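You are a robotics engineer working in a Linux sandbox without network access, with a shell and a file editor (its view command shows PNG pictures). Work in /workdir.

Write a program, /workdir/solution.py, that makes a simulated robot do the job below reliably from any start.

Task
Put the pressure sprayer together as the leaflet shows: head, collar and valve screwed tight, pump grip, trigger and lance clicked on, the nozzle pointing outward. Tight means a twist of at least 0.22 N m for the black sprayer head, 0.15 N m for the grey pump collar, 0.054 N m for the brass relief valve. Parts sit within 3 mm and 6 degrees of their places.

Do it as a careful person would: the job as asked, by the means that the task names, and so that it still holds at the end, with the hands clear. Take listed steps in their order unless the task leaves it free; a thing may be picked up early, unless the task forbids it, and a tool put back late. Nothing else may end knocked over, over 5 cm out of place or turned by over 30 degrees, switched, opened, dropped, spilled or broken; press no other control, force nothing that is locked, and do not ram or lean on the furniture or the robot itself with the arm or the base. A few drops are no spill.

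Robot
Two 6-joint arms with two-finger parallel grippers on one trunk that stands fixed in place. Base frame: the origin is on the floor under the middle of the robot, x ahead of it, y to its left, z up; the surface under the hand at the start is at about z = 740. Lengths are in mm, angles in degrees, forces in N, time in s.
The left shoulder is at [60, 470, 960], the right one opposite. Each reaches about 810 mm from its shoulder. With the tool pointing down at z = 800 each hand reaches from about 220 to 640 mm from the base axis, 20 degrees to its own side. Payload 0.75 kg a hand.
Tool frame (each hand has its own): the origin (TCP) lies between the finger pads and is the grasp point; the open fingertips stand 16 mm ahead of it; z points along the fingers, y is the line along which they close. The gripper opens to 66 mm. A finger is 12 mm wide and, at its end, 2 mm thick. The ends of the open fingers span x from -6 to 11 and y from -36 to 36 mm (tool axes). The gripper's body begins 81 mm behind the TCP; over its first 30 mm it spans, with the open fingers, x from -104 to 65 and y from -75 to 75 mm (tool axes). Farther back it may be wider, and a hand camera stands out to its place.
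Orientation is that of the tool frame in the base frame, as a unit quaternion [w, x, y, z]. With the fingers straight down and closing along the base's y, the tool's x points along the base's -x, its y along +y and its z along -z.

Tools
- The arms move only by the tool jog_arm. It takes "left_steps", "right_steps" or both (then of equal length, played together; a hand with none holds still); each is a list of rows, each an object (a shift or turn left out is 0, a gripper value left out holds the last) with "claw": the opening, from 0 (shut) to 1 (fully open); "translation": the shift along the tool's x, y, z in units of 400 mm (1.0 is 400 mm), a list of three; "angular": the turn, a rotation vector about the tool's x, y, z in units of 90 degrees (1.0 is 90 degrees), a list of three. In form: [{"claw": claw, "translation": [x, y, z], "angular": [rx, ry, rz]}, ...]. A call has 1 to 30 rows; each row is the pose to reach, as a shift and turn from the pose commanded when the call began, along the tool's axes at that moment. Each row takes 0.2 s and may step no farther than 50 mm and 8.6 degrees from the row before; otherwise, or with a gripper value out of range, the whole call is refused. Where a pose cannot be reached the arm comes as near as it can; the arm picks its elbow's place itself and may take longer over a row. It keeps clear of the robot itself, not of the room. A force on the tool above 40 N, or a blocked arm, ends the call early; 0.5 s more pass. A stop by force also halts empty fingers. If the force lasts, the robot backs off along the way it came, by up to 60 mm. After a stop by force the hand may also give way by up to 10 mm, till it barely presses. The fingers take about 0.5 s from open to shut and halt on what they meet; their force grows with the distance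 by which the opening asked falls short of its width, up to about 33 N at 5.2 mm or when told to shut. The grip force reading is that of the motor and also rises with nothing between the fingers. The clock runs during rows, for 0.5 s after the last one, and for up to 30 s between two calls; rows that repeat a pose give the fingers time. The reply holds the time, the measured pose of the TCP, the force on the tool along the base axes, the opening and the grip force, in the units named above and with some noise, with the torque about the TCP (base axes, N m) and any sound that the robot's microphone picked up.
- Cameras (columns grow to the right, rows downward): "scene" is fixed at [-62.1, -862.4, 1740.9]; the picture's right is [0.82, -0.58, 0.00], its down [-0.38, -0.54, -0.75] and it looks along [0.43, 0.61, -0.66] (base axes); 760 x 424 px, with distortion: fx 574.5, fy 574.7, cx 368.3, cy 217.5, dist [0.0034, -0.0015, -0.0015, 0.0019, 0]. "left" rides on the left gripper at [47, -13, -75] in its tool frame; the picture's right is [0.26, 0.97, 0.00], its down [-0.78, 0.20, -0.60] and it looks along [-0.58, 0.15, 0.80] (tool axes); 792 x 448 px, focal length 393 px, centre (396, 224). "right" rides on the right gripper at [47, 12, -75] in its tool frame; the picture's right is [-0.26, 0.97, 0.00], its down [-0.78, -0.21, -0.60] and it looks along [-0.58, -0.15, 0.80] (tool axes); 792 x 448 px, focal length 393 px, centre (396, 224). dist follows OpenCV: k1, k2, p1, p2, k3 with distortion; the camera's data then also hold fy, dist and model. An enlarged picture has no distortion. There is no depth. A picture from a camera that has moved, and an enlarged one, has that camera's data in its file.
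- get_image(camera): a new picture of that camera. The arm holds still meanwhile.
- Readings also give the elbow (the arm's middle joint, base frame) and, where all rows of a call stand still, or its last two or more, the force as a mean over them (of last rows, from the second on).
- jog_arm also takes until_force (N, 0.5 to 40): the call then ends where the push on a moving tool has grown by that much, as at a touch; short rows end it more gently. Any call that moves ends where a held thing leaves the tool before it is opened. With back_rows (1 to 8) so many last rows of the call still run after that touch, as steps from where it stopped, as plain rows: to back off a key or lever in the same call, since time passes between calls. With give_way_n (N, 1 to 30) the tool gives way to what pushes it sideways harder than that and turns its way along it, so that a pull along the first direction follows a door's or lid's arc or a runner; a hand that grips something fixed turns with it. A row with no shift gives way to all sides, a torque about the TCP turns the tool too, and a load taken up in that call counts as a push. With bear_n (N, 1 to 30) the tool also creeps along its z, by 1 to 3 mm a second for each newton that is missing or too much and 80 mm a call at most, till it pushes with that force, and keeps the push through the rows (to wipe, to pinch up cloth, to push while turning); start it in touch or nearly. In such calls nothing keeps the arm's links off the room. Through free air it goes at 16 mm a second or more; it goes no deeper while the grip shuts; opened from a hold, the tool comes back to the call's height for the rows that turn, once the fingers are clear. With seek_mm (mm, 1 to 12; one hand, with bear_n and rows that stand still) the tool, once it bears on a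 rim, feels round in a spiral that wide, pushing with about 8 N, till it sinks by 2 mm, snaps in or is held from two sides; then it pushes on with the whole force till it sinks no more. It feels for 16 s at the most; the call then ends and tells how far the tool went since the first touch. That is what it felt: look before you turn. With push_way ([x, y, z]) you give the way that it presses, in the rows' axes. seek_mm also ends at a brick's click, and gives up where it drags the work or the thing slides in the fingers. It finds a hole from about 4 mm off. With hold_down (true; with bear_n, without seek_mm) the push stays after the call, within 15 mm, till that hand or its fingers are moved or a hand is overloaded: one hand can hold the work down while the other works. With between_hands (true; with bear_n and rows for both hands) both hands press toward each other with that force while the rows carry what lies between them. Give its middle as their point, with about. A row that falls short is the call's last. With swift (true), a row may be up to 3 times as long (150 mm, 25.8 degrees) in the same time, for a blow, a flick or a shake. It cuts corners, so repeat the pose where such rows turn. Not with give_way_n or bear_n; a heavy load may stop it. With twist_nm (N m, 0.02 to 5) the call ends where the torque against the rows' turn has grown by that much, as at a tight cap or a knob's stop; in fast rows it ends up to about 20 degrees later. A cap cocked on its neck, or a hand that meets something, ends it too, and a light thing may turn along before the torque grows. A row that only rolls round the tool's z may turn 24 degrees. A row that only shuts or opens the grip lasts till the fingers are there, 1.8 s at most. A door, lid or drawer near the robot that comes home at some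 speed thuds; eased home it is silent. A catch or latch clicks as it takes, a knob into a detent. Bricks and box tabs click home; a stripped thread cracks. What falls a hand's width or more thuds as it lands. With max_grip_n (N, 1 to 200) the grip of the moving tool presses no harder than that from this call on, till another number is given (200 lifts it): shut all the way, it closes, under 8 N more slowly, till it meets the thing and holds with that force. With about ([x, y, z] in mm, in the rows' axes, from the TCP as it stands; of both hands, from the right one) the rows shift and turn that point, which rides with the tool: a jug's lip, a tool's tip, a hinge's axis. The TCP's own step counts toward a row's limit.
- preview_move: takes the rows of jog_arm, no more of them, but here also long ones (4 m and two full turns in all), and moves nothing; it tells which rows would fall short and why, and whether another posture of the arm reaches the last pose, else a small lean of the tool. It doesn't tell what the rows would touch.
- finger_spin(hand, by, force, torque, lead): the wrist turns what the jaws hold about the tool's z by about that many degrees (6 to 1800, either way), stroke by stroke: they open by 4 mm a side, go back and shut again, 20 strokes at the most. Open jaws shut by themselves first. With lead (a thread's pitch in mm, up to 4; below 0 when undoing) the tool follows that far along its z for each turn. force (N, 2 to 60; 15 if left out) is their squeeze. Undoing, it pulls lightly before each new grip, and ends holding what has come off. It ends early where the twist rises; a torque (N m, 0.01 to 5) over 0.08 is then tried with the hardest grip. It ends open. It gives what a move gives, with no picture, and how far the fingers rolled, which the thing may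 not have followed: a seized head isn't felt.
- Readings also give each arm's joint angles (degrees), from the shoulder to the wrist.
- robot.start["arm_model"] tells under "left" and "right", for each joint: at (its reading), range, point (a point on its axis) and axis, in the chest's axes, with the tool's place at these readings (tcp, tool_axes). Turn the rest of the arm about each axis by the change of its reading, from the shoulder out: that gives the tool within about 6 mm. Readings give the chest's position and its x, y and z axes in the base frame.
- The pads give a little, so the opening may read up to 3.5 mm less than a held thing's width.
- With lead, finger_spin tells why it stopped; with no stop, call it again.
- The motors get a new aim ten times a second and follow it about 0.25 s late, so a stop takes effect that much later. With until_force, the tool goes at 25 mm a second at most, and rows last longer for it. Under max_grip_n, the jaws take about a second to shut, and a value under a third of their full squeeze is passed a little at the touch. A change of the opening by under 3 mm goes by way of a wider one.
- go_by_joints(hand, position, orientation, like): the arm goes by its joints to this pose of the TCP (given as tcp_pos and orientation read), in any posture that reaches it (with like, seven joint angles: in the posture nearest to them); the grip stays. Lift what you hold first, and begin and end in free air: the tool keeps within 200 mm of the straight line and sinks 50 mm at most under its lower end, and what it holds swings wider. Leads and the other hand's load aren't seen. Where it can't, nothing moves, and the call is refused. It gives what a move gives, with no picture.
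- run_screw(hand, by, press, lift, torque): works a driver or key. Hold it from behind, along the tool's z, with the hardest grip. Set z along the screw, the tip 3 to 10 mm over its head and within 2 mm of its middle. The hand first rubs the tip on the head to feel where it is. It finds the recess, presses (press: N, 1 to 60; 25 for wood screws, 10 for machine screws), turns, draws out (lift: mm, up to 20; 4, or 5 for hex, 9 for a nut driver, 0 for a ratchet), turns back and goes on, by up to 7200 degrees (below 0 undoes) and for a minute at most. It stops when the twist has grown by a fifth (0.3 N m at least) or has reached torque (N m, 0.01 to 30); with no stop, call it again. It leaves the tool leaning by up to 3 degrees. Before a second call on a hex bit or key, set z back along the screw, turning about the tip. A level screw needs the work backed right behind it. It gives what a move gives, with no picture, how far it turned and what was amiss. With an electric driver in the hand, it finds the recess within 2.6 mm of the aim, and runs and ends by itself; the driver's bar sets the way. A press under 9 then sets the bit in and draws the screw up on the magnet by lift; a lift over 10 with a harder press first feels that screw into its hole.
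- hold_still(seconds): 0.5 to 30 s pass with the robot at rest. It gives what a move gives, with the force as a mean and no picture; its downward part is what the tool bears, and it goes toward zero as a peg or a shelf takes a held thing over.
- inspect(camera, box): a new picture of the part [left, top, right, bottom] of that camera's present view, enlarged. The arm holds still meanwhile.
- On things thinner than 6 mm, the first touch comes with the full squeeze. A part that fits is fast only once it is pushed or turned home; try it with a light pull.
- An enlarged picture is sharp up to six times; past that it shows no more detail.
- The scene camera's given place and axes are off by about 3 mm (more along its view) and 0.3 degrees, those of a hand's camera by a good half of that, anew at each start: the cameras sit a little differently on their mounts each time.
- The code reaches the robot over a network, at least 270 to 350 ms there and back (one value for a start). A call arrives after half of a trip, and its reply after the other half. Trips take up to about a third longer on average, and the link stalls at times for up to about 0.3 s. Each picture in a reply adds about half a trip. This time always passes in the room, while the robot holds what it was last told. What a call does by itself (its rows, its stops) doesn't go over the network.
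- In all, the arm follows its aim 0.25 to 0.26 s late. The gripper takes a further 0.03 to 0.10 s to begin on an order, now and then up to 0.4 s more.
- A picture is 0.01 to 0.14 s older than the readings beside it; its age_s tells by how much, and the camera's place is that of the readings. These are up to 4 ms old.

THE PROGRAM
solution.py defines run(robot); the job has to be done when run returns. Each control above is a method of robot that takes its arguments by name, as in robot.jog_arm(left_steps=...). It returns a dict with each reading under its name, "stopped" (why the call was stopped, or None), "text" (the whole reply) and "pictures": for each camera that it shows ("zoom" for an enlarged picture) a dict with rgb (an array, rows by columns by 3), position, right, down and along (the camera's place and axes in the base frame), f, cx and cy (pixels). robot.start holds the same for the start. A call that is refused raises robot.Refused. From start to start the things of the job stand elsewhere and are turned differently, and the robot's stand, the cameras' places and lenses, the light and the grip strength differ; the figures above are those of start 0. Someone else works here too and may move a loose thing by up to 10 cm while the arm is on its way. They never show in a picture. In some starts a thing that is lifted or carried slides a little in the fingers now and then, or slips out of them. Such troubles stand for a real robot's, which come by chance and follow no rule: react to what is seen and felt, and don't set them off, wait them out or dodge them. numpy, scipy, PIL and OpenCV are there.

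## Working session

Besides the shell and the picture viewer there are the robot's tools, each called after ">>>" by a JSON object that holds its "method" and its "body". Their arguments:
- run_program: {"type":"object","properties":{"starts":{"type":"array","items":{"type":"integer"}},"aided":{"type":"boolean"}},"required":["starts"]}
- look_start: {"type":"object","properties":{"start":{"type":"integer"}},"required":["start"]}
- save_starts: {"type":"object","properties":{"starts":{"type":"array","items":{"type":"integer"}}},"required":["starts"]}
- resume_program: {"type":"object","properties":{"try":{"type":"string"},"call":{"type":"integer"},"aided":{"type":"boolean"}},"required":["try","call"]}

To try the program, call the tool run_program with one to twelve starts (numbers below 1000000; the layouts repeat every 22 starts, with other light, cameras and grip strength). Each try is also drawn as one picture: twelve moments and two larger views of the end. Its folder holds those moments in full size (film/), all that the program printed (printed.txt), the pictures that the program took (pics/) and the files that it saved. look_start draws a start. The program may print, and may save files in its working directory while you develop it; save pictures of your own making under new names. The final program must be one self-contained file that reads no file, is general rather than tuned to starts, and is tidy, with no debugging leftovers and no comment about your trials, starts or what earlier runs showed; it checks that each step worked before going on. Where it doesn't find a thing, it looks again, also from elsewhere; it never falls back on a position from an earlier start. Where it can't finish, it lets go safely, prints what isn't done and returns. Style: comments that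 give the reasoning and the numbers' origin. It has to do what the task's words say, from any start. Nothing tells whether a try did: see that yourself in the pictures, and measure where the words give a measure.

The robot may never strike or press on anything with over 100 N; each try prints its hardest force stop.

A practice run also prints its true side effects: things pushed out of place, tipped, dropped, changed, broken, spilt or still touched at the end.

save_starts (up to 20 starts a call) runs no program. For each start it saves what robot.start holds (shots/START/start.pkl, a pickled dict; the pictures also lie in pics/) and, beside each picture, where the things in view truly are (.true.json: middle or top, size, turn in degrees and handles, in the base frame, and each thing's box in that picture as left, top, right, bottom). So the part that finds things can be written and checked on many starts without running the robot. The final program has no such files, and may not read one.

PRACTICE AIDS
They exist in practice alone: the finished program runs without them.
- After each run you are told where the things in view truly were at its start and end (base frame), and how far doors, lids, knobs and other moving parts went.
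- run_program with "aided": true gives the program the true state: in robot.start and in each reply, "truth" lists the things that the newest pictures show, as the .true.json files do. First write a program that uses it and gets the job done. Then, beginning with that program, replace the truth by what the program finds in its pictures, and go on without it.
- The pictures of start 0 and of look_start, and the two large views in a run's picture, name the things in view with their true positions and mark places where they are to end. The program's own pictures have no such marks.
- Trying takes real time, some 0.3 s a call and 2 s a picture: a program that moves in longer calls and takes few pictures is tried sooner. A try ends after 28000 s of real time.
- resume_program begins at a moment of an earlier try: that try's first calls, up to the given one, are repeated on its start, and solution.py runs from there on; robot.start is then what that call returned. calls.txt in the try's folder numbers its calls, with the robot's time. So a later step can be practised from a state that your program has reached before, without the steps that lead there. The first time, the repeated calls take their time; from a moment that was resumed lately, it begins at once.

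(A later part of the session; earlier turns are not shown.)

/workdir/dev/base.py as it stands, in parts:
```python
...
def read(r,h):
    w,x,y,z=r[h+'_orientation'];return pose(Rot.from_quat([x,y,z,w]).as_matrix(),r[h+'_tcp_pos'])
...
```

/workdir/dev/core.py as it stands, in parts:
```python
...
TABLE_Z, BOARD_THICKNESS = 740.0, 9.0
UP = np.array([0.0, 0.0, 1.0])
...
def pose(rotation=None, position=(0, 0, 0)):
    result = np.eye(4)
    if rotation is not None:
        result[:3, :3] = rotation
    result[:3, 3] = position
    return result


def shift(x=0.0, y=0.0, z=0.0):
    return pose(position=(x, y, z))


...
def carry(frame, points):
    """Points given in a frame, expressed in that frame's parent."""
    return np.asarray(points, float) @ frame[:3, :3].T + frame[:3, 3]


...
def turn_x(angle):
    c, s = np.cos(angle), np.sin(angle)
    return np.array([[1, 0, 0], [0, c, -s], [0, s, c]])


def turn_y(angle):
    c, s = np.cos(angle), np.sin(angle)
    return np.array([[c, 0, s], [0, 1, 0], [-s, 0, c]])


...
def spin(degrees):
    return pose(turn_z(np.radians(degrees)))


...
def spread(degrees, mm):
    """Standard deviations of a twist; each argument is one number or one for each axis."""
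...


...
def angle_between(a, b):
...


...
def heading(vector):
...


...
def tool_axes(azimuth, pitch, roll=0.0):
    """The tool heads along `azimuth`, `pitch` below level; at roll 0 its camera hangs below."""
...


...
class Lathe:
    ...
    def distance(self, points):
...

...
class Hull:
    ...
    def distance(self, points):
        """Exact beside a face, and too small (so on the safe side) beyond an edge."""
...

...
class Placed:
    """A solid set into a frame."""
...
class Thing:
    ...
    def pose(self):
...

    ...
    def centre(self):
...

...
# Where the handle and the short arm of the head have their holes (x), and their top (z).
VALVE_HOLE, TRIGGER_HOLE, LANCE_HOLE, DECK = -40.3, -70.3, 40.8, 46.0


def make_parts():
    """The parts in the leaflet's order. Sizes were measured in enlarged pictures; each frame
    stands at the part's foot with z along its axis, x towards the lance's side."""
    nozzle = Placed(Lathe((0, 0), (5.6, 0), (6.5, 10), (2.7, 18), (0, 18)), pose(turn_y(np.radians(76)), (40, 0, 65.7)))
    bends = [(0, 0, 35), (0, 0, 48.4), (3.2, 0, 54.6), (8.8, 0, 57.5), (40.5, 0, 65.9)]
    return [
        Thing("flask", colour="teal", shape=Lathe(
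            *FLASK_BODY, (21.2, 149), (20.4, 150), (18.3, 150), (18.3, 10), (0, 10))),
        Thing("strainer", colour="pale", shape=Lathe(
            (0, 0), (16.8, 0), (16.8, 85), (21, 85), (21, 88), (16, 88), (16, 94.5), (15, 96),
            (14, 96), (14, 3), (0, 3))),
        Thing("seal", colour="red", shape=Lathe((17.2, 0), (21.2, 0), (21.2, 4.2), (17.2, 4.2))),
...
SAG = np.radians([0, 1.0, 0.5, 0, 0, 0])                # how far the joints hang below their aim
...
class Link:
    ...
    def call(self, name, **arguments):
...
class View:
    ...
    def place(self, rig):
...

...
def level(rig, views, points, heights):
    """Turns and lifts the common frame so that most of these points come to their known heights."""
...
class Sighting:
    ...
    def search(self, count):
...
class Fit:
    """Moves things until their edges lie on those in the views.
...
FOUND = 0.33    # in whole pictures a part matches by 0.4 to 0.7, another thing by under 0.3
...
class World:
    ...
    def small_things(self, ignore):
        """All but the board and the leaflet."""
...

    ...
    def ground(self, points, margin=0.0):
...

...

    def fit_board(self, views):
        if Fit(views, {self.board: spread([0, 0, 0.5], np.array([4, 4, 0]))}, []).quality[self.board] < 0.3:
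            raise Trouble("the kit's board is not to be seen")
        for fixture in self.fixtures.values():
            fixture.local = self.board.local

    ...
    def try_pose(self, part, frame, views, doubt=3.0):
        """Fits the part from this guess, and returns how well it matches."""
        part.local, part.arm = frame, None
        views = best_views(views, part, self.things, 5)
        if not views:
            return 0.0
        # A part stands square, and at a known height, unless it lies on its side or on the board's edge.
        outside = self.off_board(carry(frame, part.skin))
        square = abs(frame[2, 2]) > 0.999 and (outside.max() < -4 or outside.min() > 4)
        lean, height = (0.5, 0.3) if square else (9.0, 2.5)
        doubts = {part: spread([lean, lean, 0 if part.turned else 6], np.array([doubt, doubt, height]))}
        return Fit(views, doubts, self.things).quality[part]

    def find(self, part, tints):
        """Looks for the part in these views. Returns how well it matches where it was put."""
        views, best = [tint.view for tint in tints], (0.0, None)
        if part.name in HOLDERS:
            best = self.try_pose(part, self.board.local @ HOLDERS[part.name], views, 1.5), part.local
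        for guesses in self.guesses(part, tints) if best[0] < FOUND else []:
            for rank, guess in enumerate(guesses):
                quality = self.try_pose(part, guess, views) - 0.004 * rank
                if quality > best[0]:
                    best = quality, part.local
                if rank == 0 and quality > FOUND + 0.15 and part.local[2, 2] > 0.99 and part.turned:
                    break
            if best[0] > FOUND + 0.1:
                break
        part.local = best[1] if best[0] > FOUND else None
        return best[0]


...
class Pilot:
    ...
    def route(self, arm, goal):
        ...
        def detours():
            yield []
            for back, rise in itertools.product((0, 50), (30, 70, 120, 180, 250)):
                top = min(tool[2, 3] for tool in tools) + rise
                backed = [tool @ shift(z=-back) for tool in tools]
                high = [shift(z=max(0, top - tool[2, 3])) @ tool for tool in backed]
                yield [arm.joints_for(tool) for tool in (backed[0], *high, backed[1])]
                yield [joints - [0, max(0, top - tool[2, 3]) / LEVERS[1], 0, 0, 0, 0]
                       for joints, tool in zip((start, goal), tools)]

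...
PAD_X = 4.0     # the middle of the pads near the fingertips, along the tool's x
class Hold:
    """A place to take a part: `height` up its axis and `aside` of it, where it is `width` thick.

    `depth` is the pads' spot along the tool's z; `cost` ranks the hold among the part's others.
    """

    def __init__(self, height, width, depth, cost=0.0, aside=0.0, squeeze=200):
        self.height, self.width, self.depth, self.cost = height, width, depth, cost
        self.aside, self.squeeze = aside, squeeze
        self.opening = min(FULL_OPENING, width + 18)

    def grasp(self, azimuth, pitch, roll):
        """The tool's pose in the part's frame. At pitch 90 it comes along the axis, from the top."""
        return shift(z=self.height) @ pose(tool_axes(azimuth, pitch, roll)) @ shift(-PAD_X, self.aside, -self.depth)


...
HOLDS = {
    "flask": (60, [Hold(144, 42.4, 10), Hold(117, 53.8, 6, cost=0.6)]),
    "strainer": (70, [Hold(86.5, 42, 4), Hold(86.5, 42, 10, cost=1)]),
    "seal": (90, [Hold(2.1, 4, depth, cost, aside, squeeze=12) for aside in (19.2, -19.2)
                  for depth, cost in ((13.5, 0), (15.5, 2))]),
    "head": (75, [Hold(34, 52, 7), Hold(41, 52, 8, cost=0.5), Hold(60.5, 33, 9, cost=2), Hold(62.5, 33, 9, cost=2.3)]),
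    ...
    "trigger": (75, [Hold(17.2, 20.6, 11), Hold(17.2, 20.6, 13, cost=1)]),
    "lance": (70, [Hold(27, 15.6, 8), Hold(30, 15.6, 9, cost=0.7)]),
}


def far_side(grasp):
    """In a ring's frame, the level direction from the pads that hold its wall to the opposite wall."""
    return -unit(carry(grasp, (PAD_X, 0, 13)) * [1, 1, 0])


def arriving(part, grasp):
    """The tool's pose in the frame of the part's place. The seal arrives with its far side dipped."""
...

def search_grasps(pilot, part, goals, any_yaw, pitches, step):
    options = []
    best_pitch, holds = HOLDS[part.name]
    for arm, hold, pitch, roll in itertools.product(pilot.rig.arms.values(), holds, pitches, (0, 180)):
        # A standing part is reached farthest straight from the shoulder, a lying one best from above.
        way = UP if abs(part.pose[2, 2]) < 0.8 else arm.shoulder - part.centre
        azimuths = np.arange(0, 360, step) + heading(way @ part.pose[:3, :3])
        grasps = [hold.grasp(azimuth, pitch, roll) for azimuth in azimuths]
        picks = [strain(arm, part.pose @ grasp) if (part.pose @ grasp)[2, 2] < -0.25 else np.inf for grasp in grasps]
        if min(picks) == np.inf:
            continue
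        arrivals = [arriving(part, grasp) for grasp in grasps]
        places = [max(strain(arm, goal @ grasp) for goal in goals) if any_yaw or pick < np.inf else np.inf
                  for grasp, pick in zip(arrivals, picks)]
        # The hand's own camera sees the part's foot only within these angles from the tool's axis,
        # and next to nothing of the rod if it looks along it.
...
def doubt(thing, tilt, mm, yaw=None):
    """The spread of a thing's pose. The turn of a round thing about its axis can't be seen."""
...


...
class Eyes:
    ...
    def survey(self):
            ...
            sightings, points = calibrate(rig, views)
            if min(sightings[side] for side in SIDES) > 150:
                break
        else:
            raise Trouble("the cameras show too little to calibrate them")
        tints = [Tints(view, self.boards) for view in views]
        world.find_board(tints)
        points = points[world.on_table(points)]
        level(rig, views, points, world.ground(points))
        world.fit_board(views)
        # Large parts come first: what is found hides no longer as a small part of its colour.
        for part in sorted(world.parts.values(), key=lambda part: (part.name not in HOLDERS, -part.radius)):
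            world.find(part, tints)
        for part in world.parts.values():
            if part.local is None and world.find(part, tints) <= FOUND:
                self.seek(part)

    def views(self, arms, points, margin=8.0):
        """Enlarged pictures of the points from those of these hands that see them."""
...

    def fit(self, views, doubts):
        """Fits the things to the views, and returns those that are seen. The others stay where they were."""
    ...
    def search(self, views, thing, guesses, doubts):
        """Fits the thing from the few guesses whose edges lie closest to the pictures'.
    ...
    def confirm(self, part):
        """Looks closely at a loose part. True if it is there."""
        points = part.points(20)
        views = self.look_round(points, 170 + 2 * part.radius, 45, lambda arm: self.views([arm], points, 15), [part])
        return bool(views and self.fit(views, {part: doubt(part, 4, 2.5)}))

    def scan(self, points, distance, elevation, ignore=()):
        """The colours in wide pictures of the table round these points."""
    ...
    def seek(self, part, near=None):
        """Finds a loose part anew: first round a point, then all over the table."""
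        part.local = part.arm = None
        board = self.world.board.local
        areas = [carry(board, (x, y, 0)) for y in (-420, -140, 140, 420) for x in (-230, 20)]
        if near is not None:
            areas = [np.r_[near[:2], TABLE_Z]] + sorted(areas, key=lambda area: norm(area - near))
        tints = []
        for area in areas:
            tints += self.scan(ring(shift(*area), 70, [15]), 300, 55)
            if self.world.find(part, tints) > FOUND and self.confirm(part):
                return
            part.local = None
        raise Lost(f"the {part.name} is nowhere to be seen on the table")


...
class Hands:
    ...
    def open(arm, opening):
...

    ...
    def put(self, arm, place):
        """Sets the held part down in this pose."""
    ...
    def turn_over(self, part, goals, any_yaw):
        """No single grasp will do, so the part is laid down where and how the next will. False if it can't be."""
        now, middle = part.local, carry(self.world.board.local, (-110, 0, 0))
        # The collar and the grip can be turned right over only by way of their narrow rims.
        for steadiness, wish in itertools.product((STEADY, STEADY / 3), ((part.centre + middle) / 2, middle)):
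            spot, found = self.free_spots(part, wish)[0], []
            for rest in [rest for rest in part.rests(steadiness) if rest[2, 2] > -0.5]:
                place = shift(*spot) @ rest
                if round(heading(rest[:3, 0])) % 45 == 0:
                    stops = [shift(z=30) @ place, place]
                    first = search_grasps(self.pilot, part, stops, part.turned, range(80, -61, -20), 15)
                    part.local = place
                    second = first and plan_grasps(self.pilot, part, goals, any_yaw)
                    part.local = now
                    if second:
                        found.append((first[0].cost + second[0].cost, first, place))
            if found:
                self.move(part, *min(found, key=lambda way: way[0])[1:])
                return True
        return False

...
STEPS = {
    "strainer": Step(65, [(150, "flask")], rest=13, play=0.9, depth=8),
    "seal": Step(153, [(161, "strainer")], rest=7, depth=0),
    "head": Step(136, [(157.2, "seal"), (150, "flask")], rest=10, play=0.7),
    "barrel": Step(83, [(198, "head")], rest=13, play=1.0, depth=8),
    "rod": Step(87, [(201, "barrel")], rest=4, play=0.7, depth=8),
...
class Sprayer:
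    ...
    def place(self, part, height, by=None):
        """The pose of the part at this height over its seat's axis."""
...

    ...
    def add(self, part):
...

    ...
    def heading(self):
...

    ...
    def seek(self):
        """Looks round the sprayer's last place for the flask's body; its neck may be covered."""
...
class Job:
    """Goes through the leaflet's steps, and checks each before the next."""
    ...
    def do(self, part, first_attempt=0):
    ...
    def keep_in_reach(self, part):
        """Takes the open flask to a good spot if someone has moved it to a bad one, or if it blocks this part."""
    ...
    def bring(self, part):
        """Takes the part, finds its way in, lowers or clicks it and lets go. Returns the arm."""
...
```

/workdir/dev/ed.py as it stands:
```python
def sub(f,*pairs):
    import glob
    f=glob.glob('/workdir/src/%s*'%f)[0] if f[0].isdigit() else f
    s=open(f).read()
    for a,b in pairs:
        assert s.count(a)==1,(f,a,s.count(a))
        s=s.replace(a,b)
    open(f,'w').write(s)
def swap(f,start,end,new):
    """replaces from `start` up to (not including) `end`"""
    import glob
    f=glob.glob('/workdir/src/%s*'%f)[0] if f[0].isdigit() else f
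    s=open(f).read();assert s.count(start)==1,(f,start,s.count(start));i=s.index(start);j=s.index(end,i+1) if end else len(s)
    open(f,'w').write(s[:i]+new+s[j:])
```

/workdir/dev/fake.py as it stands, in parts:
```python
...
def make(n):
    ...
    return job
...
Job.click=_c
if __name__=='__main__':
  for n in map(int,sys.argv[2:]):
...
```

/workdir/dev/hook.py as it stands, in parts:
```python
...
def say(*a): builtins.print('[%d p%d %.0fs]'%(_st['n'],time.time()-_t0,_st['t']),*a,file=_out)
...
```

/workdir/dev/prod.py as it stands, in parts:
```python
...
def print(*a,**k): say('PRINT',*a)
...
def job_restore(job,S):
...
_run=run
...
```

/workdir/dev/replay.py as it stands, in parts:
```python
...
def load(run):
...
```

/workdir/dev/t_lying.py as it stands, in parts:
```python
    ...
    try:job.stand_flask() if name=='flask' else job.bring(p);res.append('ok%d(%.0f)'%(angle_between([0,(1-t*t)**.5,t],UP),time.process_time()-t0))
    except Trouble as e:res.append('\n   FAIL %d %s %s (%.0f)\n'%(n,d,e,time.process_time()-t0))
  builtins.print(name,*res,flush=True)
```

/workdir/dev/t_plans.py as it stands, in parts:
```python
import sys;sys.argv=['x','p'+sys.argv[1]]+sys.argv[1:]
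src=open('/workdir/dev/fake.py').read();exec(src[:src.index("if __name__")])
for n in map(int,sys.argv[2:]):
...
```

View /workdir/v/m.png

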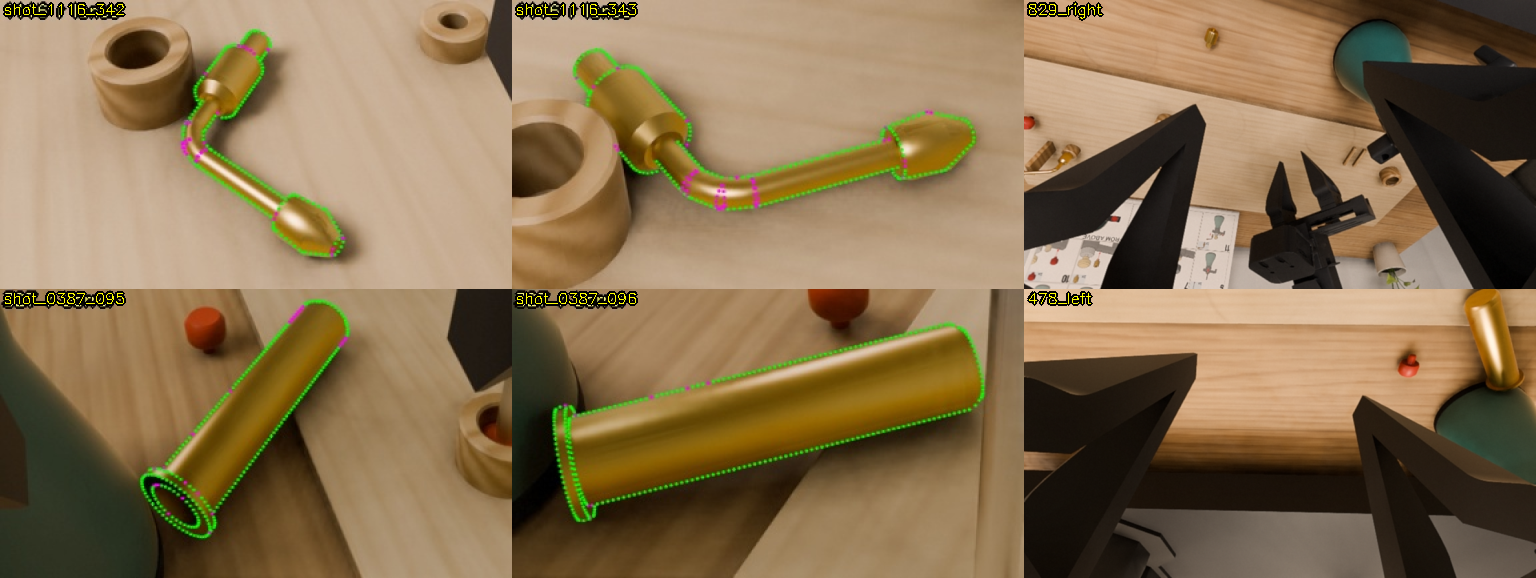

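```bash
cd /workdir && cp -r src cache/src_046 && cat > /tmp/e1.py <<'E'
from ed import *
sub('55',
('''    def fit_board(self, views):
        if Fit(''','''    def board_corners(self, views):
        """Where the views have the corners of the board's top, if it need not be level."""
        self.fit_board(views)
        flat = self.board.local
        Fit(views, {self.board: spread([0.5, 0.8, 0.2], np.array([2, 2, 3]))}, [])
        seen, self.board.local = self.board.local, flat
        return carry(seen, list(itertools.product((-160, 160), (-420, 420), [0])))

    def fit_board(self, views):
        if Fit('''),
('''        # A part stands square, and at a known height, unless it lies on its side or on the board's edge.
''','''        # A part stands square unless it lies on its side or on the board's edge. The flask's cone
        # would fit 5 mm lower as well, so the flask is kept on the ground.
'''),
('''        lean, height = (0.5, 0.3) if square else (9.0, 2.5)
''','''        lean, height = (0.5, 0.3 if part.name == "flask" else 2.0) if square else (9.0, 2.5)
'''),
('''    def find(self, part, tints):
        """Looks for the part in these views. Returns how well it matches where it was put."""''',
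'''    def find(self, part, tints, least=FOUND):
        """Looks for the part in these views. Returns how well it matches at best; under `least` it isn't found."""'''),
('best[1] if best[0] > FOUND else None','best[1] if best[0] > least else None'))
sub('70',
('''        level(rig, views, points, world.ground(points))
''','''        level(rig, views, points, world.ground(points))
        # The grain may show in one corner of the table only, so the board's edges have the last word.
        level(rig, views, world.board_corners(views), TABLE_Z + BOARD_THICKNESS)
'''),
('''        """Looks closely at a loose part. True if it is there."""
        points = part.points(20)
''','''        """Looks closely at a loose part, whose outline may be alike either way up. True if it is there."""
        points, flip = part.points(20), pose(turn_x(np.pi), part.middle) @ shift(*-part.middle)
        guesses = [part.local] + [part.local @ flip] * (part.turned and part.name != "seal")
'''),
('self.fit(views, {part: doubt(part, 4, 2.5)}))\n\n    def scan','self.search(views, part, guesses, doubt(part, 4, 2.5)))\n\n    def scan'),
('''            if self.world.find(part, tints) > FOUND and self.confirm(part):
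''','''            self.world.find(part, tints, least=FOUND - 0.07)       # a poor match is worth a close look
            if part.local is not None and self.confirm(part):
'''))
sub('65',
('''    `depth` is the pads' spot along the tool's z; `cost` ranks the hold among the part's others.
    """

    def __init__(self, height, width, depth, cost=0.0, aside=0.0, squeeze=200):
        self.height, self.width, self.depth, self.cost = height, width, depth, cost
        self.aside, self.squeeze = aside, squeeze
''','''    `depth` is the pads' spot along the tool's z; `cost` ranks the hold among the part's others.
    `limb` is the frame whose z is that axis, where it isn't the part's own.
    """

    def __init__(self, height, width, depth, cost=0.0, aside=0.0, squeeze=200, limb=np.eye(4)):
        self.height, self.width, self.depth, self.cost = height, width, depth, cost
        self.aside, self.squeeze, self.limb = aside, squeeze, limb
'''),
('''        return shift(z=self.height) @ pose(tool_axes(azimuth, pitch, roll)) @ shift(-PAD_X, self.aside, -self.depth)
''','''        pads = pose(tool_axes(azimuth, pitch, roll), UP * self.height)
        return self.limb @ pads @ shift(-PAD_X, self.aside, -self.depth)
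'''),
('''Hold(30, 15.6, 9, cost=0.7)]),
}
''','''Hold(30, 15.6, 9, cost=0.7)]),
}
# These serve only to shift a fallen part whose proper holds lie against something.
SPARE_HOLDS = {
    "strainer": [Hold(50, 33.6, 6, cost=2), Hold(15, 33.6, 6, cost=3)],
    "barrel": [Hold(60, 25.2, 8, cost=2), Hold(20, 25.2, 8, cost=3)],
    "rod": [Hold(75, 8, 12, cost=2), Hold(35, 8, 11, cost=2)],
    "lance": [Hold(-17, 6.2, 12, cost=2, limb=NOZZLE)],
}
'''),
('''def search_grasps(pilot, part, goals, any_yaw, pitches, step):
    options = []
    best_pitch, holds = HOLDS[part.name]
    for arm, hold, pitch, roll in itertools.product(pilot.rig.arms.values(), holds, pitches, (0, 180)):
        # A standing part is reached farthest straight from the shoulder, a lying one best from above.
        way = UP if abs(part.pose[2, 2]) < 0.8 else arm.shoulder - part.centre
        azimuths = np.arange(0, 360, step) + heading(way @ part.pose[:3, :3])
''','''def search_grasps(pilot, part, goals, any_yaw, pitches, step, spare=()):
    options = []
    best_pitch, holds = HOLDS[part.name]
    for arm, hold, pitch, roll in itertools.product(pilot.rig.arms.values(), [*holds, *spare], pitches, (0, 180)):
        # A standing part is reached farthest straight from the shoulder, a lying one best from above.
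        axes = (part.pose @ hold.limb)[:3, :3]
        way = UP if abs(axes[2, 2]) < 0.8 else arm.shoulder - part.centre
        azimuths = np.arange(0, 360, step) + heading(way @ axes)
'''))
sub('25',
('''40.8, 46.0
''','''40.8, 46.0
NOZZLE = pose(turn_y(np.radians(76)), (40, 0, 65.7))    # on the lance, with z along its tube
'''),
('(2.7, 18), (0, 18)), pose(turn_y(np.radians(76)), (40, 0, 65.7)))','(2.7, 18), (0, 18)), NOZZLE)'))
sub('75',
('''        now, middle = part.local, carry(self.world.board.local, (-110, 0, 0))
''','''        now, middle, spare = part.local, carry(self.world.board.local, (-110, 0, 0)), SPARE_HOLDS.get(part.name, ())
'''),
('range(80, -61, -20), 15)','range(80, -61, -20), 15, spare)'))
sub('60',('for back, rise in itertools.product((0, 50), (30, 70, 120, 180, 250)):','for rise, back in itertools.product((30, 70, 120, 180, 250), (0, 50)):'))
E
./py /tmp/e1.py && ./build dev/prod.py && cat > dev/t_blocked.py <<'E'
import sys;sys.argv=['x','b'+sys.argv[1]]+sys.argv[1:]
src=open('/workdir/dev/fake.py').read();exec(src[:src.index("if __name__")])
rng=np.random.default_rng(int(sys.argv[2]))
for name in sys.argv[4:]:
  res=[]
  for k in range(int(sys.argv[3])):
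    n=int(rng.integers(22));job=make(n);W=job.world;sp=job.sprayer;names=list(W.parts);p=W.parts[name]
    sp.flask.local=shift(W.board.local[0,3]-260,rng.uniform(-80,60),740)
    for m in names[1:names.index(name)]:W.parts[m].local=sp.place(W.parts[m],STEPS[m].seat)@spin(rng.uniform(0,360));sp.add(W.parts[m])
    rests=[r for r in p.rests(10) if abs(r[2,2])<.9] or p.rests(10)
    ob=[sp.flask,W.fixtures['rod cup'],sp.flask,W.fixtures['rails']][k%4]
    while True:
        r=rests[rng.integers(len(rests))];a=rng.uniform(-2,2);u=np.array([np.cos(a),np.sin(a),0])
        for d in np.arange(200,0,-1.):
            c=ob.centre*[1,1,0]+d*u;L=shift(*c)@r;S=carry(L,p.skin);L=shift(z=(W.ground(S)-S[:,2]).max())@L;S=carry(L,p.skin)
            if Placed(ob.shape,ob.pose).distance(S).min()<2:break
        if d>2 and min(Placed(t.shape,t.pose).distance(S).min() for t in W.small_things([p]))>0:break
    p.local=L
    d='%s %s t%.0f h%.0f'%(ob.name,p.centre[:2].round(),angle_between(p.pose[:3,2],UP),heading(p.pose[:3,2]));say('CASE',name,n,d);t0=time.process_time();n0=_st['t']
    try:job.keep_in_reach(p);job.bring(p);res.append('ok(%.0f)'%(time.process_time()-t0))
    except Trouble as e:res.append('\n   FAIL %d %s %s (%.0f)\n'%(n,d,e,time.process_time()-t0))
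  builtins.print(name,*res,flush=True)
E
(timeout 560 ./py dev/t_blocked.py a 1 6 barrel rod strainer > /tmp/pa.txt 2>&1 &  timeout 560 ./py dev/t_blocked.py b 2 6 lance valve trigger grip collar seal head > /tmp/pb.txt 2>&1; wait; cat /tmp/pa.txt /tmp/pb.txt)
```

```text
Traceback (most recent call last):
  File "/workdir/dev/t_blocked.py", line 3, in <module>
    rng=np.random.default_rng(int(sys.argv[2]))
                              ~~~^^^^^^^^^^^^^
ValueError: invalid literal for int() with base 10: 'a'
Traceback (most recent call last):
  File "/workdir/dev/t_blocked.py", line 3, in <module>
    rng=np.random.default_rng(int(sys.argv[2]))
                              ~~~^^^^^^^^^^^^^
ValueError: invalid literal for int() with base 10: 'b'
```

```bash
cd /workdir && (timeout 560 ./py dev/t_blocked.py 1 6 barrel rod strainer > /tmp/pa.txt 2>&1 &  timeout 560 ./py dev/t_blocked.py 2 6 lance valve trigger grip collar seal head > /tmp/pb.txt 2>&1; wait; cat /tmp/pa.txt /tmp/pb.txt)
```

```text
barrel ok(13) 
   FAIL 6 rod cup [486. -53.] t88 h-165 there is no free way for the right arm (20)
 ok(13) ok(5) ok(81) ok(3)
rod ok(7) ok(2) ok(3) ok(5) ok(8) ok(4)
Traceback (most recent call last):
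  File "/workdir/dev/t_blocked.py", line 20, in <module>
    try:job.keep_in_reach(p);job.bring(p);res.append('ok(%.0f)'%(time.process_time()-t0))
        ~~~~~~~~~~~~~~~~~^^^
  File "/workdir/solution.py", line 2533, in keep_in_reach
    self.do(sprayer.flask)
    ~~~~~~~^^^^^^^^^^^^^^^
  File "/workdir/solution.py", line 3003, in _do2
    checkpoint(part.name,s.rig,s.world,job_state(s));t0,n0,c0=_st['t'],_st['n'],time.process_time();_do(s,part,**k)
    ~~~~~~~~~~^^^^^^^^^^^^^^^^^^^^^^^^^^^^^^^^^^^^^^
  File "/workdir/solution.py", line 2879, in checkpoint
    pickle.dump(dict(state_of(rig,W),n=_st['n'],start=_st['start'],extra=extra),open('cp_%s.pkl'%label,'wb'));say('CHECKPOINT',label,'call',_st['n'])
                                                      ~~~^^^^^^^^^
KeyError: 'start'
```

```bash
cd /workdir && grep -v "settle\|watch\|fit()\|measure" /tmp/fakeb2/out.txt | cut -c1-150 | tail -50; grep -A40 "CASE barrel 6" /tmp/fakeb1/out.txt | grep -v "settle\|fit()\|measure" | cut -c1-150 | head -14
```

```text
[62 p260 76s] turn_over -> True  cpu18
[62 p261 76s] plans plan(r c6.0 h30 pitch45 roll180 yaw0) plan(r c6.8 h30 pitch40 roll180 yaw0) cpu2
[62 p261 76s] grasp(lance)
[71 p262 93s] grasp -> plan(r c6.0 h30 pitch45 roll180 yaw0) w14.6 q[  35.   48.   87.   68.   41. -105.] 
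[72 p262 95s] hold_over(R)
[75 p264 110s] .travel(R) ->   cpu3
[76 p265 114s] .locate([L,R]) ->  [300.   13.7 740. ] y-103   
[76 p265 114s] enter(R 182 head)
[83 p265 127s] lower(R 0) ->  off[ 0.2  0.6 -0. ] tilt0.0 yaw-0 
[83 p265 127s] release(R)
[88 p265 4s] CASE lance 21 flask [433.  17.] t52 h120
[94 p266 19s] .locate([L,R]) ->  [350.   49.4 740. ] y39   
[94 p266 19s] look() -> 0.00  
[108 p266 37s] tighten() -> 0.00  
[108 p266 37s] .locate([L,R]) ->  [350.   49.4 740. ] y99   
[108 p266 37s] look() -> 0.00  
[109 p408 39s] face(lance) ->  y99 cpu137
[109 p417 39s] plans cpu9
[109 p417 39s] turn_over(lance False)
[109 p440 39s] turn_over -> False  cpu23
[109 p440 39s] make_room(lance)
[109 p440 39s] make_room -> False  
[111 p441 4s] CASE lance 13 rails [491. 225.] t90 h105
[117 p441 21s] .locate([L,R]) ->  [300.    3.1 740. ] y-39   
[117 p441 21s] look() -> 0.00  
[131 p441 39s] tighten() -> 0.00  
[131 p441 39s] .locate([L,R]) ->  [300.    3.1 740. ] y-104   
[131 p441 39s] look() -> 0.00  
[132 p464 41s] .turn_sprayer(140)
[139 p465 61s] ...locate([R,L]) ->  [300.    3.1 740. ] y-104   
[139 p465 61s] ..look() -> 0.00  
[142 p465 70s] ..strokes(143.00) ->  M-0.04 
[142 p465 70s] ...locate([R,L]) ->  [300.    3.1 740. ] y113   
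[142 p465 70s] ..look() -> 0.00  
[143 p465 72s] face(lance) ->  y113 cpu24
[143 p467 72s] plans plan(l c6.2 h30 pitch45 roll180 yaw0) plan(l c7.0 h30 pitch40 roll180 yaw0) cpu2
[143 p467 72s] grasp(lance)
[151 p467 86s] grasp -> plan(l c6.2 h30 pitch45 roll180 yaw0) w14.6 q[-15.  41. 102. -81.  36. 131.] 
[152 p467 88s] hold_over(L)
[155 p472 103s] .travel(L) ->   cpu5
[156 p472 107s] .locate([R,L]) ->  [300.    3.1 740. ] y113   
[156 p472 107s] enter(L 182 head)
[164 p473 119s] lower(L 0) ->  off[ 0.   0.  -0.7] tilt0.1 yaw-0 
[164 p473 119s] release(L)
[169 p473 4s] CASE lance 5 flask [ 382. -161.] t52 h90
[175 p474 20s] .locate([R,L]) ->  [350.  -74.6 740. ] y-37   
[175 p474 20s] look() -> 0.00  
[189 p474 38s] tighten() -> 0.00  
[189 p474 38s] .locate([R,L]) ->  [350.  -74.6 740. ] y-55   
[189 p474 38s] look() -> 0.00  
[29 p13 4s] CASE barrel 6 rod cup [486. -53.] t88 h-165
[29 p16 4s] plans plan(r c5.6 h116 pitch30 roll0 yaw180) cpu3
[29 p16 4s] grasp(barrel)
[38 p16 23s] grasp -> plan(r c5.6 h116 pitch30 roll0 yaw180) w31.2 q[  49.   37.   99.  -21.   13. -122.] 
[39 p16 25s] hold_over(R)
[39 p33 25s] .!! travel(R) NoWay there is no free way for the right arm
[41 p33 4s] CASE barrel 7 flask [321. -92.] t88 h-135
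[41 p35 4s] plans plan(r c4.5 h116 pitch35 roll180 yaw105) plan(r c5.5 h116 pitch-0 roll0 yaw-60) cpu2
[41 p35 4s] grasp(barrel)
[50 p36 22s] grasp -> plan(r c4.5 h116 pitch35 roll180 yaw105) w31.2 q[  53.   24.  135.  150.   16. -136.] 
[51 p36 25s] hold_over(R)
[53 p46 36s] .travel(R) ->   cpu10
[54 p46 41s] .watch(L 220 20 [barrel]) ->  az-83 el24 d223 
[54 p46 41s] .locate([L,R]) ->  [282.  -37.6 740. ] y145   
```

```bash
cd /workdir && sed -n 88,130p dev/prod.py; cat dev/x_drop.py; grep -n "def restore" -A14 dev/hook.py; grep -n CHECKPOINT runs/046_start178/out.txt | tail -1;  grep -n CHECKPOINT runs/046_start182/out.txt | tail -1; grep -n CHECKPOINT runs/046_start175/out.txt | tail -1; sed -n 1114,1118p runs/046_start178/calls.txt | cut -c1-100
```

```text
_run=run
def run(robot):
    spy=Spy(robot)
    if RESUME:
        S=pickle.load(open(glob.glob('/workdir/runs/%s*/cp_%s.pkl'%RESUME)[0],'rb'));spy.start=pickle.load(open(S['start'],'rb'));_st.update(n=S['n'],start=S['start'])
        def go(job):
            job_restore(job,S)
            if 'left_tcp_pos' in robot.start:job.rig.link.readings=robot.start
            P=list(job.world.parts.values())
            for p in P[P.index(job.world.parts[RESUME[1]]):]:job.do(p)
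        Job.run=go
    else:
        _st['start']='/workdir/cache/'+_key(robot.start)+'_start.pkl';pickle.dump(dict(robot.start),open(_st['start'],'wb'))
    try:_run(spy)
    except Enough:pass
    except Exception:say('CRASH',traceback.format_exc())
    say('END cpu %.0f'%time.process_time())

# practice only: lets parts fall in mid-carry, to exercise the recovery
DROP=0.4;_drop={'seen':set(),'now':None,'rng':None}
_fly=Pilot.fly;_send=Arm.send
def _fly2(arm,waypoints):
    rng=_drop['rng']=_drop['rng'] or np.random.default_rng(int(abs(arm.errors).sum()*1e6))
    if arm.load and arm.load.name not in _drop['seen']:
        _drop['seen'].add(arm.load.name)
        if rng.uniform()<DROP:_drop['now']=rng.uniform(0.1,0.8)
    _fly(arm,waypoints)
def _send2(arm,aims,openings=None,**k):
    if _drop['now'] is None:return _send(arm,aims,openings,**k)
    n=max(1,min(14,int(_drop['now']*len(aims))));_drop['now']=None;w=arm.width
    _send(arm,aims[:n+1],[0]*n+[min(66,w+8)]);arm.set_fingers(0,rows=3)
    say('INJECT',arm.load.name,'row %d/%d'%(n,len(aims)),arm.load.centre.round(),_tru(arm.load.name))
    raise Trouble('injected drop')
Pilot.fly=staticmethod(_fly2);Arm.send=_send2
33:def restore(rig,W,S,arms=True):
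34-    for c,e in S['err'].items():rig.errors_of(c)[:]=e
35-    for t in [*W.parts.values(),*W.fixtures.values()]:t.local=S['things'][t.name]
36-    if arms:
37-        for s,a in rig.arms.items():
38-            a.aim,a.slack,a.opening,l=S['arms'][s];a.load=l and W.parts[l]
39-            if l:a.load.arm=a
40-def checkpoint(label,rig,W,extra=None):
41-    pickle.dump(dict(state_of(rig,W),n=_st['n'],start=_st['start'],extra=extra),open('cp_%s.pkl'%label,'wb'));say('CHECKPOINT',label,'call',_st['n'])
42-def begin(robot,resume=None):
43-    """rig, world, extra; from a checkpoint or the cache"""
44-    spy=Spy(robot);W=World()
45-    if resume:
46-        S=pickle.load(open('/workdir/runs/%s/cp_%s.pkl'%resume,'rb'));now=spy.start;spy.start=pickle.load(open(S['start'],'rb'));rig=Rig(spy)
47-        _st.update(n=S['n'],start=S['start']);restore(rig,W,S)
620:[1025 p2463 1809s] CHECKPOINT lance call 1025
188:[346 p1062 657s] CHECKPOINT barrel call 346
353:[558 p1464 996s] CHECKPOINT collar call 558
1114 2005.2 s inspect
1115 2008.4 s jog_arm
1116 2008.8 s inspect
1117 2040.7 s hold_still
1118 2041.7 s jog_arm
```

```bash
cd /workdir && cat > dev/x_after.py <<'E'
# practice only: goes on after a drop in an earlier try; chosen by the robot's time
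CASES=[(2008,'046_start178','lance',(508,-228,756)),(732,'046_start182','barrel',(386,-37,760)),(1065,'046_start175','collar',(433,-307,750))]
def run(robot):
    global STOP_AFTER
    t,r,name,near=min(CASES,key=lambda c:abs(c[0]-robot.start['t']));STOP_AFTER=name
    spy=Spy(robot);S=pickle.load(open('/workdir/runs/%s/cp_%s.pkl'%(r,name),'rb'));spy.start=pickle.load(open(S['start'],'rb'));_st.update(n=S['n'],start=S['start'])
    def go(job):
        job_restore(job,S);job.proven=True;job.rig.link.call('hold_still',seconds=.5)
        for a in job.rig.arms.values():a.opening=66;a.go(a.joints-SAG)
        p=job.world.parts[name];job.eyes.seek(p,np.array(near,float));job.do(p)
    Job.run=go
    try:_run(spy)
    except Exception:say('CRASH',traceback.format_exc())
    say('END cpu %.0f'%time.process_time())
E
./build dev/prod.py dev/x_after.py
```

```text
(no output)
```

>>> {"method": "resume_program", "body": {"try": "046_start175", "call": 597, "aided": true}}

```text
start 175: the program ran to its end; ended at 1424 s after 163 calls; force stops 0; side effects: none; picture: runs/047_start175/film.png
truly, at the start (base frame, mm): teal sprayer flask middle [633.0, 311.0, 824.0], turned 101.0 degrees; white strainer tube middle [471.0, 352.0, 797.0], turned -31.0 degrees; red neck seal middle [520.0, 270.0, 759.0], turned -90.0 degrees; brass pump barrel middle [493.0, 446.0, 808.0], turned -48.0 degrees; piston rod middle [520.0, -90.0, 820.0], turned -90.0 degrees; black sprayer head middle [703.0, 96.0, 780.0], turned -122.0 degrees; grey pump collar middle [440.0, -151.0, 755.0], turned -176.0 degrees; yellow pump grip middle [467.0, -40.0, 764.0], turned -24.0 degrees; brass relief valve middle [481.0, 93.0, 761.0], turned 67.0 degrees; red thumb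 trigger middle [714.0, -306.0, 760.0], turned -32.0 degrees; brass spray lance middle [630.0, -285.0, 789.0], turned -90.0 degrees; sprayer kit board middle [610.0, 40.0, 776.0], turned -90.0 degrees
truly, at the end (base frame, mm): teal sprayer flask middle [340.0, 75.0, 815.0], turned -168.0 degrees; red neck seal middle [340.0, 75.0, 895.0], turned 115.0 degrees; piston rod middle [341.0, 75.0, 898.0], turned -133.0 degrees; black sprayer head middle [341.0, 57.0, 907.0], turned 92.0 degrees; grey pump collar middle [340.0, 75.0, 937.0], turned 154.0 degrees; yellow pump grip middle [465.0, -40.0, 764.0], turned -24.0 degrees; brass relief valve middle [479.0, 93.0, 761.0], turned 67.0 degrees; red thumb trigger middle [713.0, -305.0, 760.0], turned -32.0 degrees; brass spray lance middle [629.0, -284.0, 789.0], turned -90.0 degrees
```

```bash
cd /workdir; grep -v "settle\|watch\|measure\|strokes" runs/047*/out.txt | cut -c1-170 | head -70
```

```text
[561 p586 1069s] seek(collar)
[565 p593 1075s] .find(collar least=0.26) -> 0.56  
[565 p593 1075s] .confirm(collar)
[569 p599 1082s] ..search(collar) -> 0.67 collar q0.67 d[ 0.3  1.  -1.1] r[-0.4  0.3  0. ] rr 
[569 p599 1082s] .confirm -> True  
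[569 p599 1082s] seek ->  [ 433.8 -307.5  751. ] t180 true [425.0, -309.0, 749.0] y-95 t180 cpu4
[569 p599 1082s] CHECKPOINT collar call 569
[569 p599 1082s] plans cpu0
[569 p599 1082s] turn_over(collar True)
[569 p618 1082s] .grasp(collar)
[571 p626 1105s] ..fit() -> [collar] collar q0.76 d[ 1.  -0.9  1.2] r[-0.2  0.1 -0. ] r 
[574 p629 1109s] ..fit() -> [collar] collar q0.73 d[-0.5  0.   0.4] r[ 0.  0. -0.] r 
[581 p634 1119s] .grasp -> plan(r c4.5 h9 pitch-40 roll180 yaw90) w42.3 q[  16.   63.   58.   15.  109. -164.] 
[582 p635 1121s] .put(R)
[585 p643 1133s] ..fit() -> [collar] collar q0.77 d[ 0.4 -0.5 -0.4] r[-0.   0.6  0. ] r 
[593 p650 1144s] ..release(R)
[596 p653 1149s] turn_over -> True  cpu19
[596 p658 1149s] plans plan(r c1.7 h9 pitch45 roll0 yaw150) plan(r c1.9 h9 pitch40 roll0 yaw150) cpu6
[596 p658 1149s] grasp(collar)
[599 p680 1181s] .travel(R) ->   cpu8
[602 p684 1185s] .fit() -> [collar] collar q0.71 d[0.5 3.5 1.1] r[-4.3 -0.   0. ] r 
[604 p685 1187s] .fit() -> [collar] collar q0.73 d[-0.5  0.4 -0.4] r[-0.3  0.   0. ] r 
[612 p691 1199s] grasp -> plan(r c1.7 h9 pitch45 roll0 yaw150) w40.9 q[ 60.  55.  70. -47.  79. -55.] cpu8
[613 p692 1201s] hold_over(R)
[614 p693 1201s] .fit() -> [collar] collar q0.79 d[ 2.   0.5 -0.7] r[ 0.6 -0.5  0. ] r 
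[619 p708 1216s] ..fit() ->  head q0.20 d[ 0.9 -2.7 -0.4] r[ 0.   0.  -1.8] lr 
[619 p711 1216s] ..search(head) -> 0.61 head q0.61 d[-1.1 -4.1 -0.8] r[ 0.  -0.   1.9] lr cpu3
[619 p711 1216s] .locate([L,R]) ->  [347.9  72.3 739.2] y142 true [340.0, 69.0, 815.0] y-120 t0 true [354.0, 58.0, 907.0] y142 t0 cpu3
[621 p715 1216s] .fit() -> [collar] collar q0.68 d[-1.9  0.3  2.7] r[-0.2 -1.2 -0. ] rl 
[621 p715 1216s] enter(R 215 rod)
[626 p727 1234s] ..fit() -> [collar,rod,barrel] collar q0.71 d[-0.2 -0.  -0. ] r[-0.4 -0.1 -0. ] rod q0.49 d[-0.2  0.2 -0. ] r[ 0.2 -0.2 -0. ] barrel q0.79 d[-0.3  0.   0
[642 p749 1259s] ..fit() -> [collar,barrel] collar q0.70 d[-0.1 -0.  -0. ] r[ 0. -0. -0.] rod q0.40 d[ 0.1 -0.1 -0.4] r[ 0.1  0.2 -0. ] barrel q0.60 d[-0.  -0.5 -0.6] r[ 
[642 p749 1259s] enter(R 201 barrel)
[648 p769 1272s] ..fit() -> [collar,barrel] collar q0.66 d[ 0.5 -0.1  0.1] r[ 0.   0.1 -0. ] barrel q0.76 d[-0.3  0.3  0.3] r[-0. -0.  0.] rll 
[665 p801 1298s] ..fit() -> [collar] collar q0.67 d[-0.1 -0.  -0.1] r[-0.1 -0.1 -0. ] barrel q0.00 d[ 0.  0. -0.] r[-0. -0.  0.] rll 
[665 p801 1298s] lower(R 7.70) ->  off[-0.9  0.2  9.1] tilt0.8 yaw150 
[665 p801 1298s] release(R)
[670 p809 1304s] .search(collar) -> 0.60 collar q0.60 d[-1.2 -0.1 -1.2] r[-0.1 -0.2  0. ] lr 
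[670 p809 1304s] .fit() -> [collar,head] collar q0.60 d[ 0.1  0.1 -0.1] r[0. 0. 0.] head q0.71 d[ 1.2 -0.4  0.5] r[ 0. -0. -0.] lr 
[670 p809 1304s] look_at(collar [L,R]) -> True off[-0.2 -0.1  7.3] tilt0.2 yaw150 true [339.0, 70.0, 945.0] y37 t0 
[678 p821 1326s] ..fit() -> [head] head q0.65 d[-1.1 -0.1 -0.9] r[ 0.  0. -0.] lr 
[678 p821 1326s] .locate([L,R]) ->  [348.2  72.7 739.1] y142 true [339.0, 70.0, 815.0] y-120 t0 true [353.0, 59.0, 907.0] y142 t0 
[678 p821 1326s] .fit() -> [collar,head] collar q0.66 d[-0.3 -0.2  1. ] r[-0.3 -0.1  0. ] head q0.64 d[ 0.  -0.1  0.6] r[0.  0.  0.1] lr 
[678 p821 1326s] look() -> 7.68 true [339.0, 70.0, 945.0] y37 t0 
[685 p839 1342s] ..fit() -> [head] head q0.61 d[ 0.3 -0.3 -1.2] r[ 0.   0.  -0.2] lr 
[685 p840 1342s] .locate([L,R]) ->  [348.2  73.2 738.8] y142 true [339.0, 70.0, 815.0] y-120 t0 true [353.0, 59.0, 907.0] y142 t0 
[685 p840 1342s] .fit() -> [collar,head] collar q0.66 d[-0.5 -0.4  1. ] r[-0.3 -0.2  0. ] head q0.61 d[-0.5 -0.3  1. ] r[ 0.  0. -0.] lr 
[685 p840 1342s] look() -> 4.91 true [339.0, 70.0, 942.0] y67 t0 
[691 p860 1360s] ..fit() -> [head] head q0.59 d[ 0.9 -0.4 -1.1] r[0.  0.  0.4] lr 
[691 p860 1360s] .locate([L,R]) ->  [348.3  73.9 738.9] y142 true [339.0, 71.0, 815.0] y-119 t0 true [354.0, 60.0, 907.0] y142 t0 
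[691 p860 1360s] .fit() -> [collar,head] collar q0.64 d[-0.6 -0.3  1.1] r[-0.4 -0.1  0. ] head q0.58 d[-0.6 -0.1  1.2] r[ 0.  -0.   0.1] lr 
[691 p860 1360s] look() -> 2.06 true [339.0, 71.0, 939.0] y97 t0 
[697 p882 1376s] ..fit() ->  head q0.22 d[ 2.  -0.9 -0.3] r[0. 0. 1.] lr 
[697 p886 1376s] ..search(head) -> 0.65 head q0.65 d[ 1.8 -1.2 -0.8] r[-0.   0.   0.3] lr cpu4
[697 p886 1376s] .locate([L,R]) ->  [349.1  75.5 739.2] y113 true [340.0, 72.0, 815.0] y-148 t0 true [347.0, 55.0, 907.0] y113 t0 cpu4
[697 p886 1376s] .fit() -> [collar,head] collar q0.66 d[-0.2 -0.7  0.8] r[-0.1 -0.5  0. ] head q0.62 d[-0.2 -0.4  0.9] r[ 0.  0. -0.] lr 
[697 p886 1376s] look() -> -0.08 true [340.0, 72.0, 937.0] y176 t0 cpu4
[714 p907 1405s] tighten() -> 0.44  
[716 p909 1405s] ..fit() ->  head q0.29 d[ 1.6  0.9 -0.6] r[ 0.   0.  -3.6] lr 
[716 p913 1405s] ..search(head) -> 0.64 head q0.64 d[ 1.5 -0.4 -0.7] r[-0.   0.   3.1] lr cpu4
[716 p913 1405s] .locate([L,R]) ->  [349.   77.  739.3] y92 true [340.0, 75.0, 815.0] y-168 t0 true [341.0, 57.0, 907.0] y92 t0 cpu4
[716 p913 1405s] .fit() -> [collar,head] collar q0.66 d[ 0.5 -0.4  0.4] r[ 0.  -0.2  0. ] head q0.63 d[ 0.1 -0.   0.9] r[-0.  0. -0.] lr 
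[716 p913 1405s] look() -> -0.62 true [340.0, 75.0, 937.0] y154 t0 cpu4
[717 p916 1412s] DONE collar 330s 148 calls cpu58
[717 p916 1412s] PRINT Stopped, because . Not done: grip, valve, trigger, lance.
[717 p916 1412s] finish()
[721 p921 1424s] END cpu 63
```

>>> {"method": "resume_program", "body": {"try": "046_start182", "call": 387, "aided": true}}

```text
start 182: the program ran to its end; ended at 950 s after 93 calls; force stops 0; side effects: none; picture: runs/048_start182/film.png
truly, at the start (base frame, mm): teal sprayer flask middle [615.0, 98.0, 824.0], turned 95.0 degrees; white strainer tube middle [673.0, 235.0, 797.0], turned 100.0 degrees; red neck seal middle [470.0, 270.0, 759.0], turned -90.0 degrees; brass pump barrel middle [509.0, 136.0, 808.0], turned 177.0 degrees; piston rod middle [470.0, -90.0, 820.0], turned -90.0 degrees; black sprayer head middle [380.0, 155.0, 776.0], turned 95.0 degrees; grey pump collar middle [657.0, -125.0, 758.0], turned 60.0 degrees; yellow pump grip middle [652.0, -297.0, 764.0], turned 98.0 degrees; brass relief valve middle [510.0, -103.0, 761.0], turned 16.0 degrees; red thumb trigger middle [374.0, 27.0, 751.0], turned -85.0 degrees; brass spray lance middle [580.0, -285.0, 789.0], turned -90.0 degrees; sprayer kit board middle [560.0, 40.0, 776.0], turned -90.0 degrees
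truly, at the end (base frame, mm): teal sprayer flask middle [282.0, -83.0, 815.0], turned -74.0 degrees; brass pump barrel middle [282.0, -83.0, 882.0], turned 55.0 degrees; piston rod middle [470.0, -90.0, 820.0], turned -90.0 degrees; black sprayer head middle [300.0, -80.0, 907.0], turned -169.0 degrees; grey pump collar middle [657.0, -125.0, 758.0], turned 60.0 degrees; yellow pump grip middle [652.0, -297.0, 764.0], turned 98.0 degrees; brass relief valve middle [510.0, -103.0, 761.0], turned 16.0 degrees; red thumb trigger middle [374.0, 27.0, 751.0], turned -85.0 degrees; brass spray lance middle [580.0, -285.0, 789.0], turned -90.0 degrees
```

>>> {"method": "resume_program", "body": {"try": "046_start178", "call": 1116, "aided": true}}

```text
start 178: the program ran to its end; ended at 2244 s after 111 calls; force stops 0; side effects: none; picture: runs/049_start178/film.png
truly, at the start (base frame, mm): teal sprayer flask middle [469.0, -71.0, 824.0], turned -17.0 degrees; white strainer tube middle [461.0, 357.0, 797.0], turned 133.0 degrees; red neck seal middle [470.0, 170.0, 759.0], turned -90.0 degrees; brass pump barrel middle [675.0, 143.0, 808.0], turned -137.0 degrees; piston rod middle [470.0, -190.0, 820.0], turned -90.0 degrees; black sprayer head middle [637.0, -30.0, 780.0], turned 22.0 degrees; grey pump collar middle [544.0, -200.0, 758.0], turned 161.0 degrees; yellow pump grip middle [493.0, -331.0, 764.0], turned 78.0 degrees; brass relief valve middle [377.0, -14.0, 752.0], turned 40.0 degrees; red thumb trigger middle [516.0, -407.0, 760.0], turned 115.0 degrees; brass spray lance middle [580.0, -385.0, 789.0], turned -90.0 degrees
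truly, at the end (base frame, mm): teal sprayer flask middle [251.0, 92.0, 815.0], turned 41.0 degrees; white strainer tube middle [251.0, 92.0, 853.0], turned -171.0 degrees; red neck seal middle [250.0, 92.0, 895.0], turned -153.0 degrees; brass pump barrel middle [251.0, 92.0, 882.0], turned 87.0 degrees; piston rod middle [252.0, 92.0, 898.0], turned -147.0 degrees; black sprayer head middle [250.0, 110.0, 907.0], turned -86.0 degrees; grey pump collar middle [251.0, 92.0, 937.0], turned -111.0 degrees; yellow pump grip middle [252.0, 92.0, 970.0], turned 141.0 degrees; brass relief valve middle [249.0, 132.0, 925.0], turned 95.0 degrees; brass spray lance middle [256.0, 26.0, 945.0], turned -85.0 degrees
```

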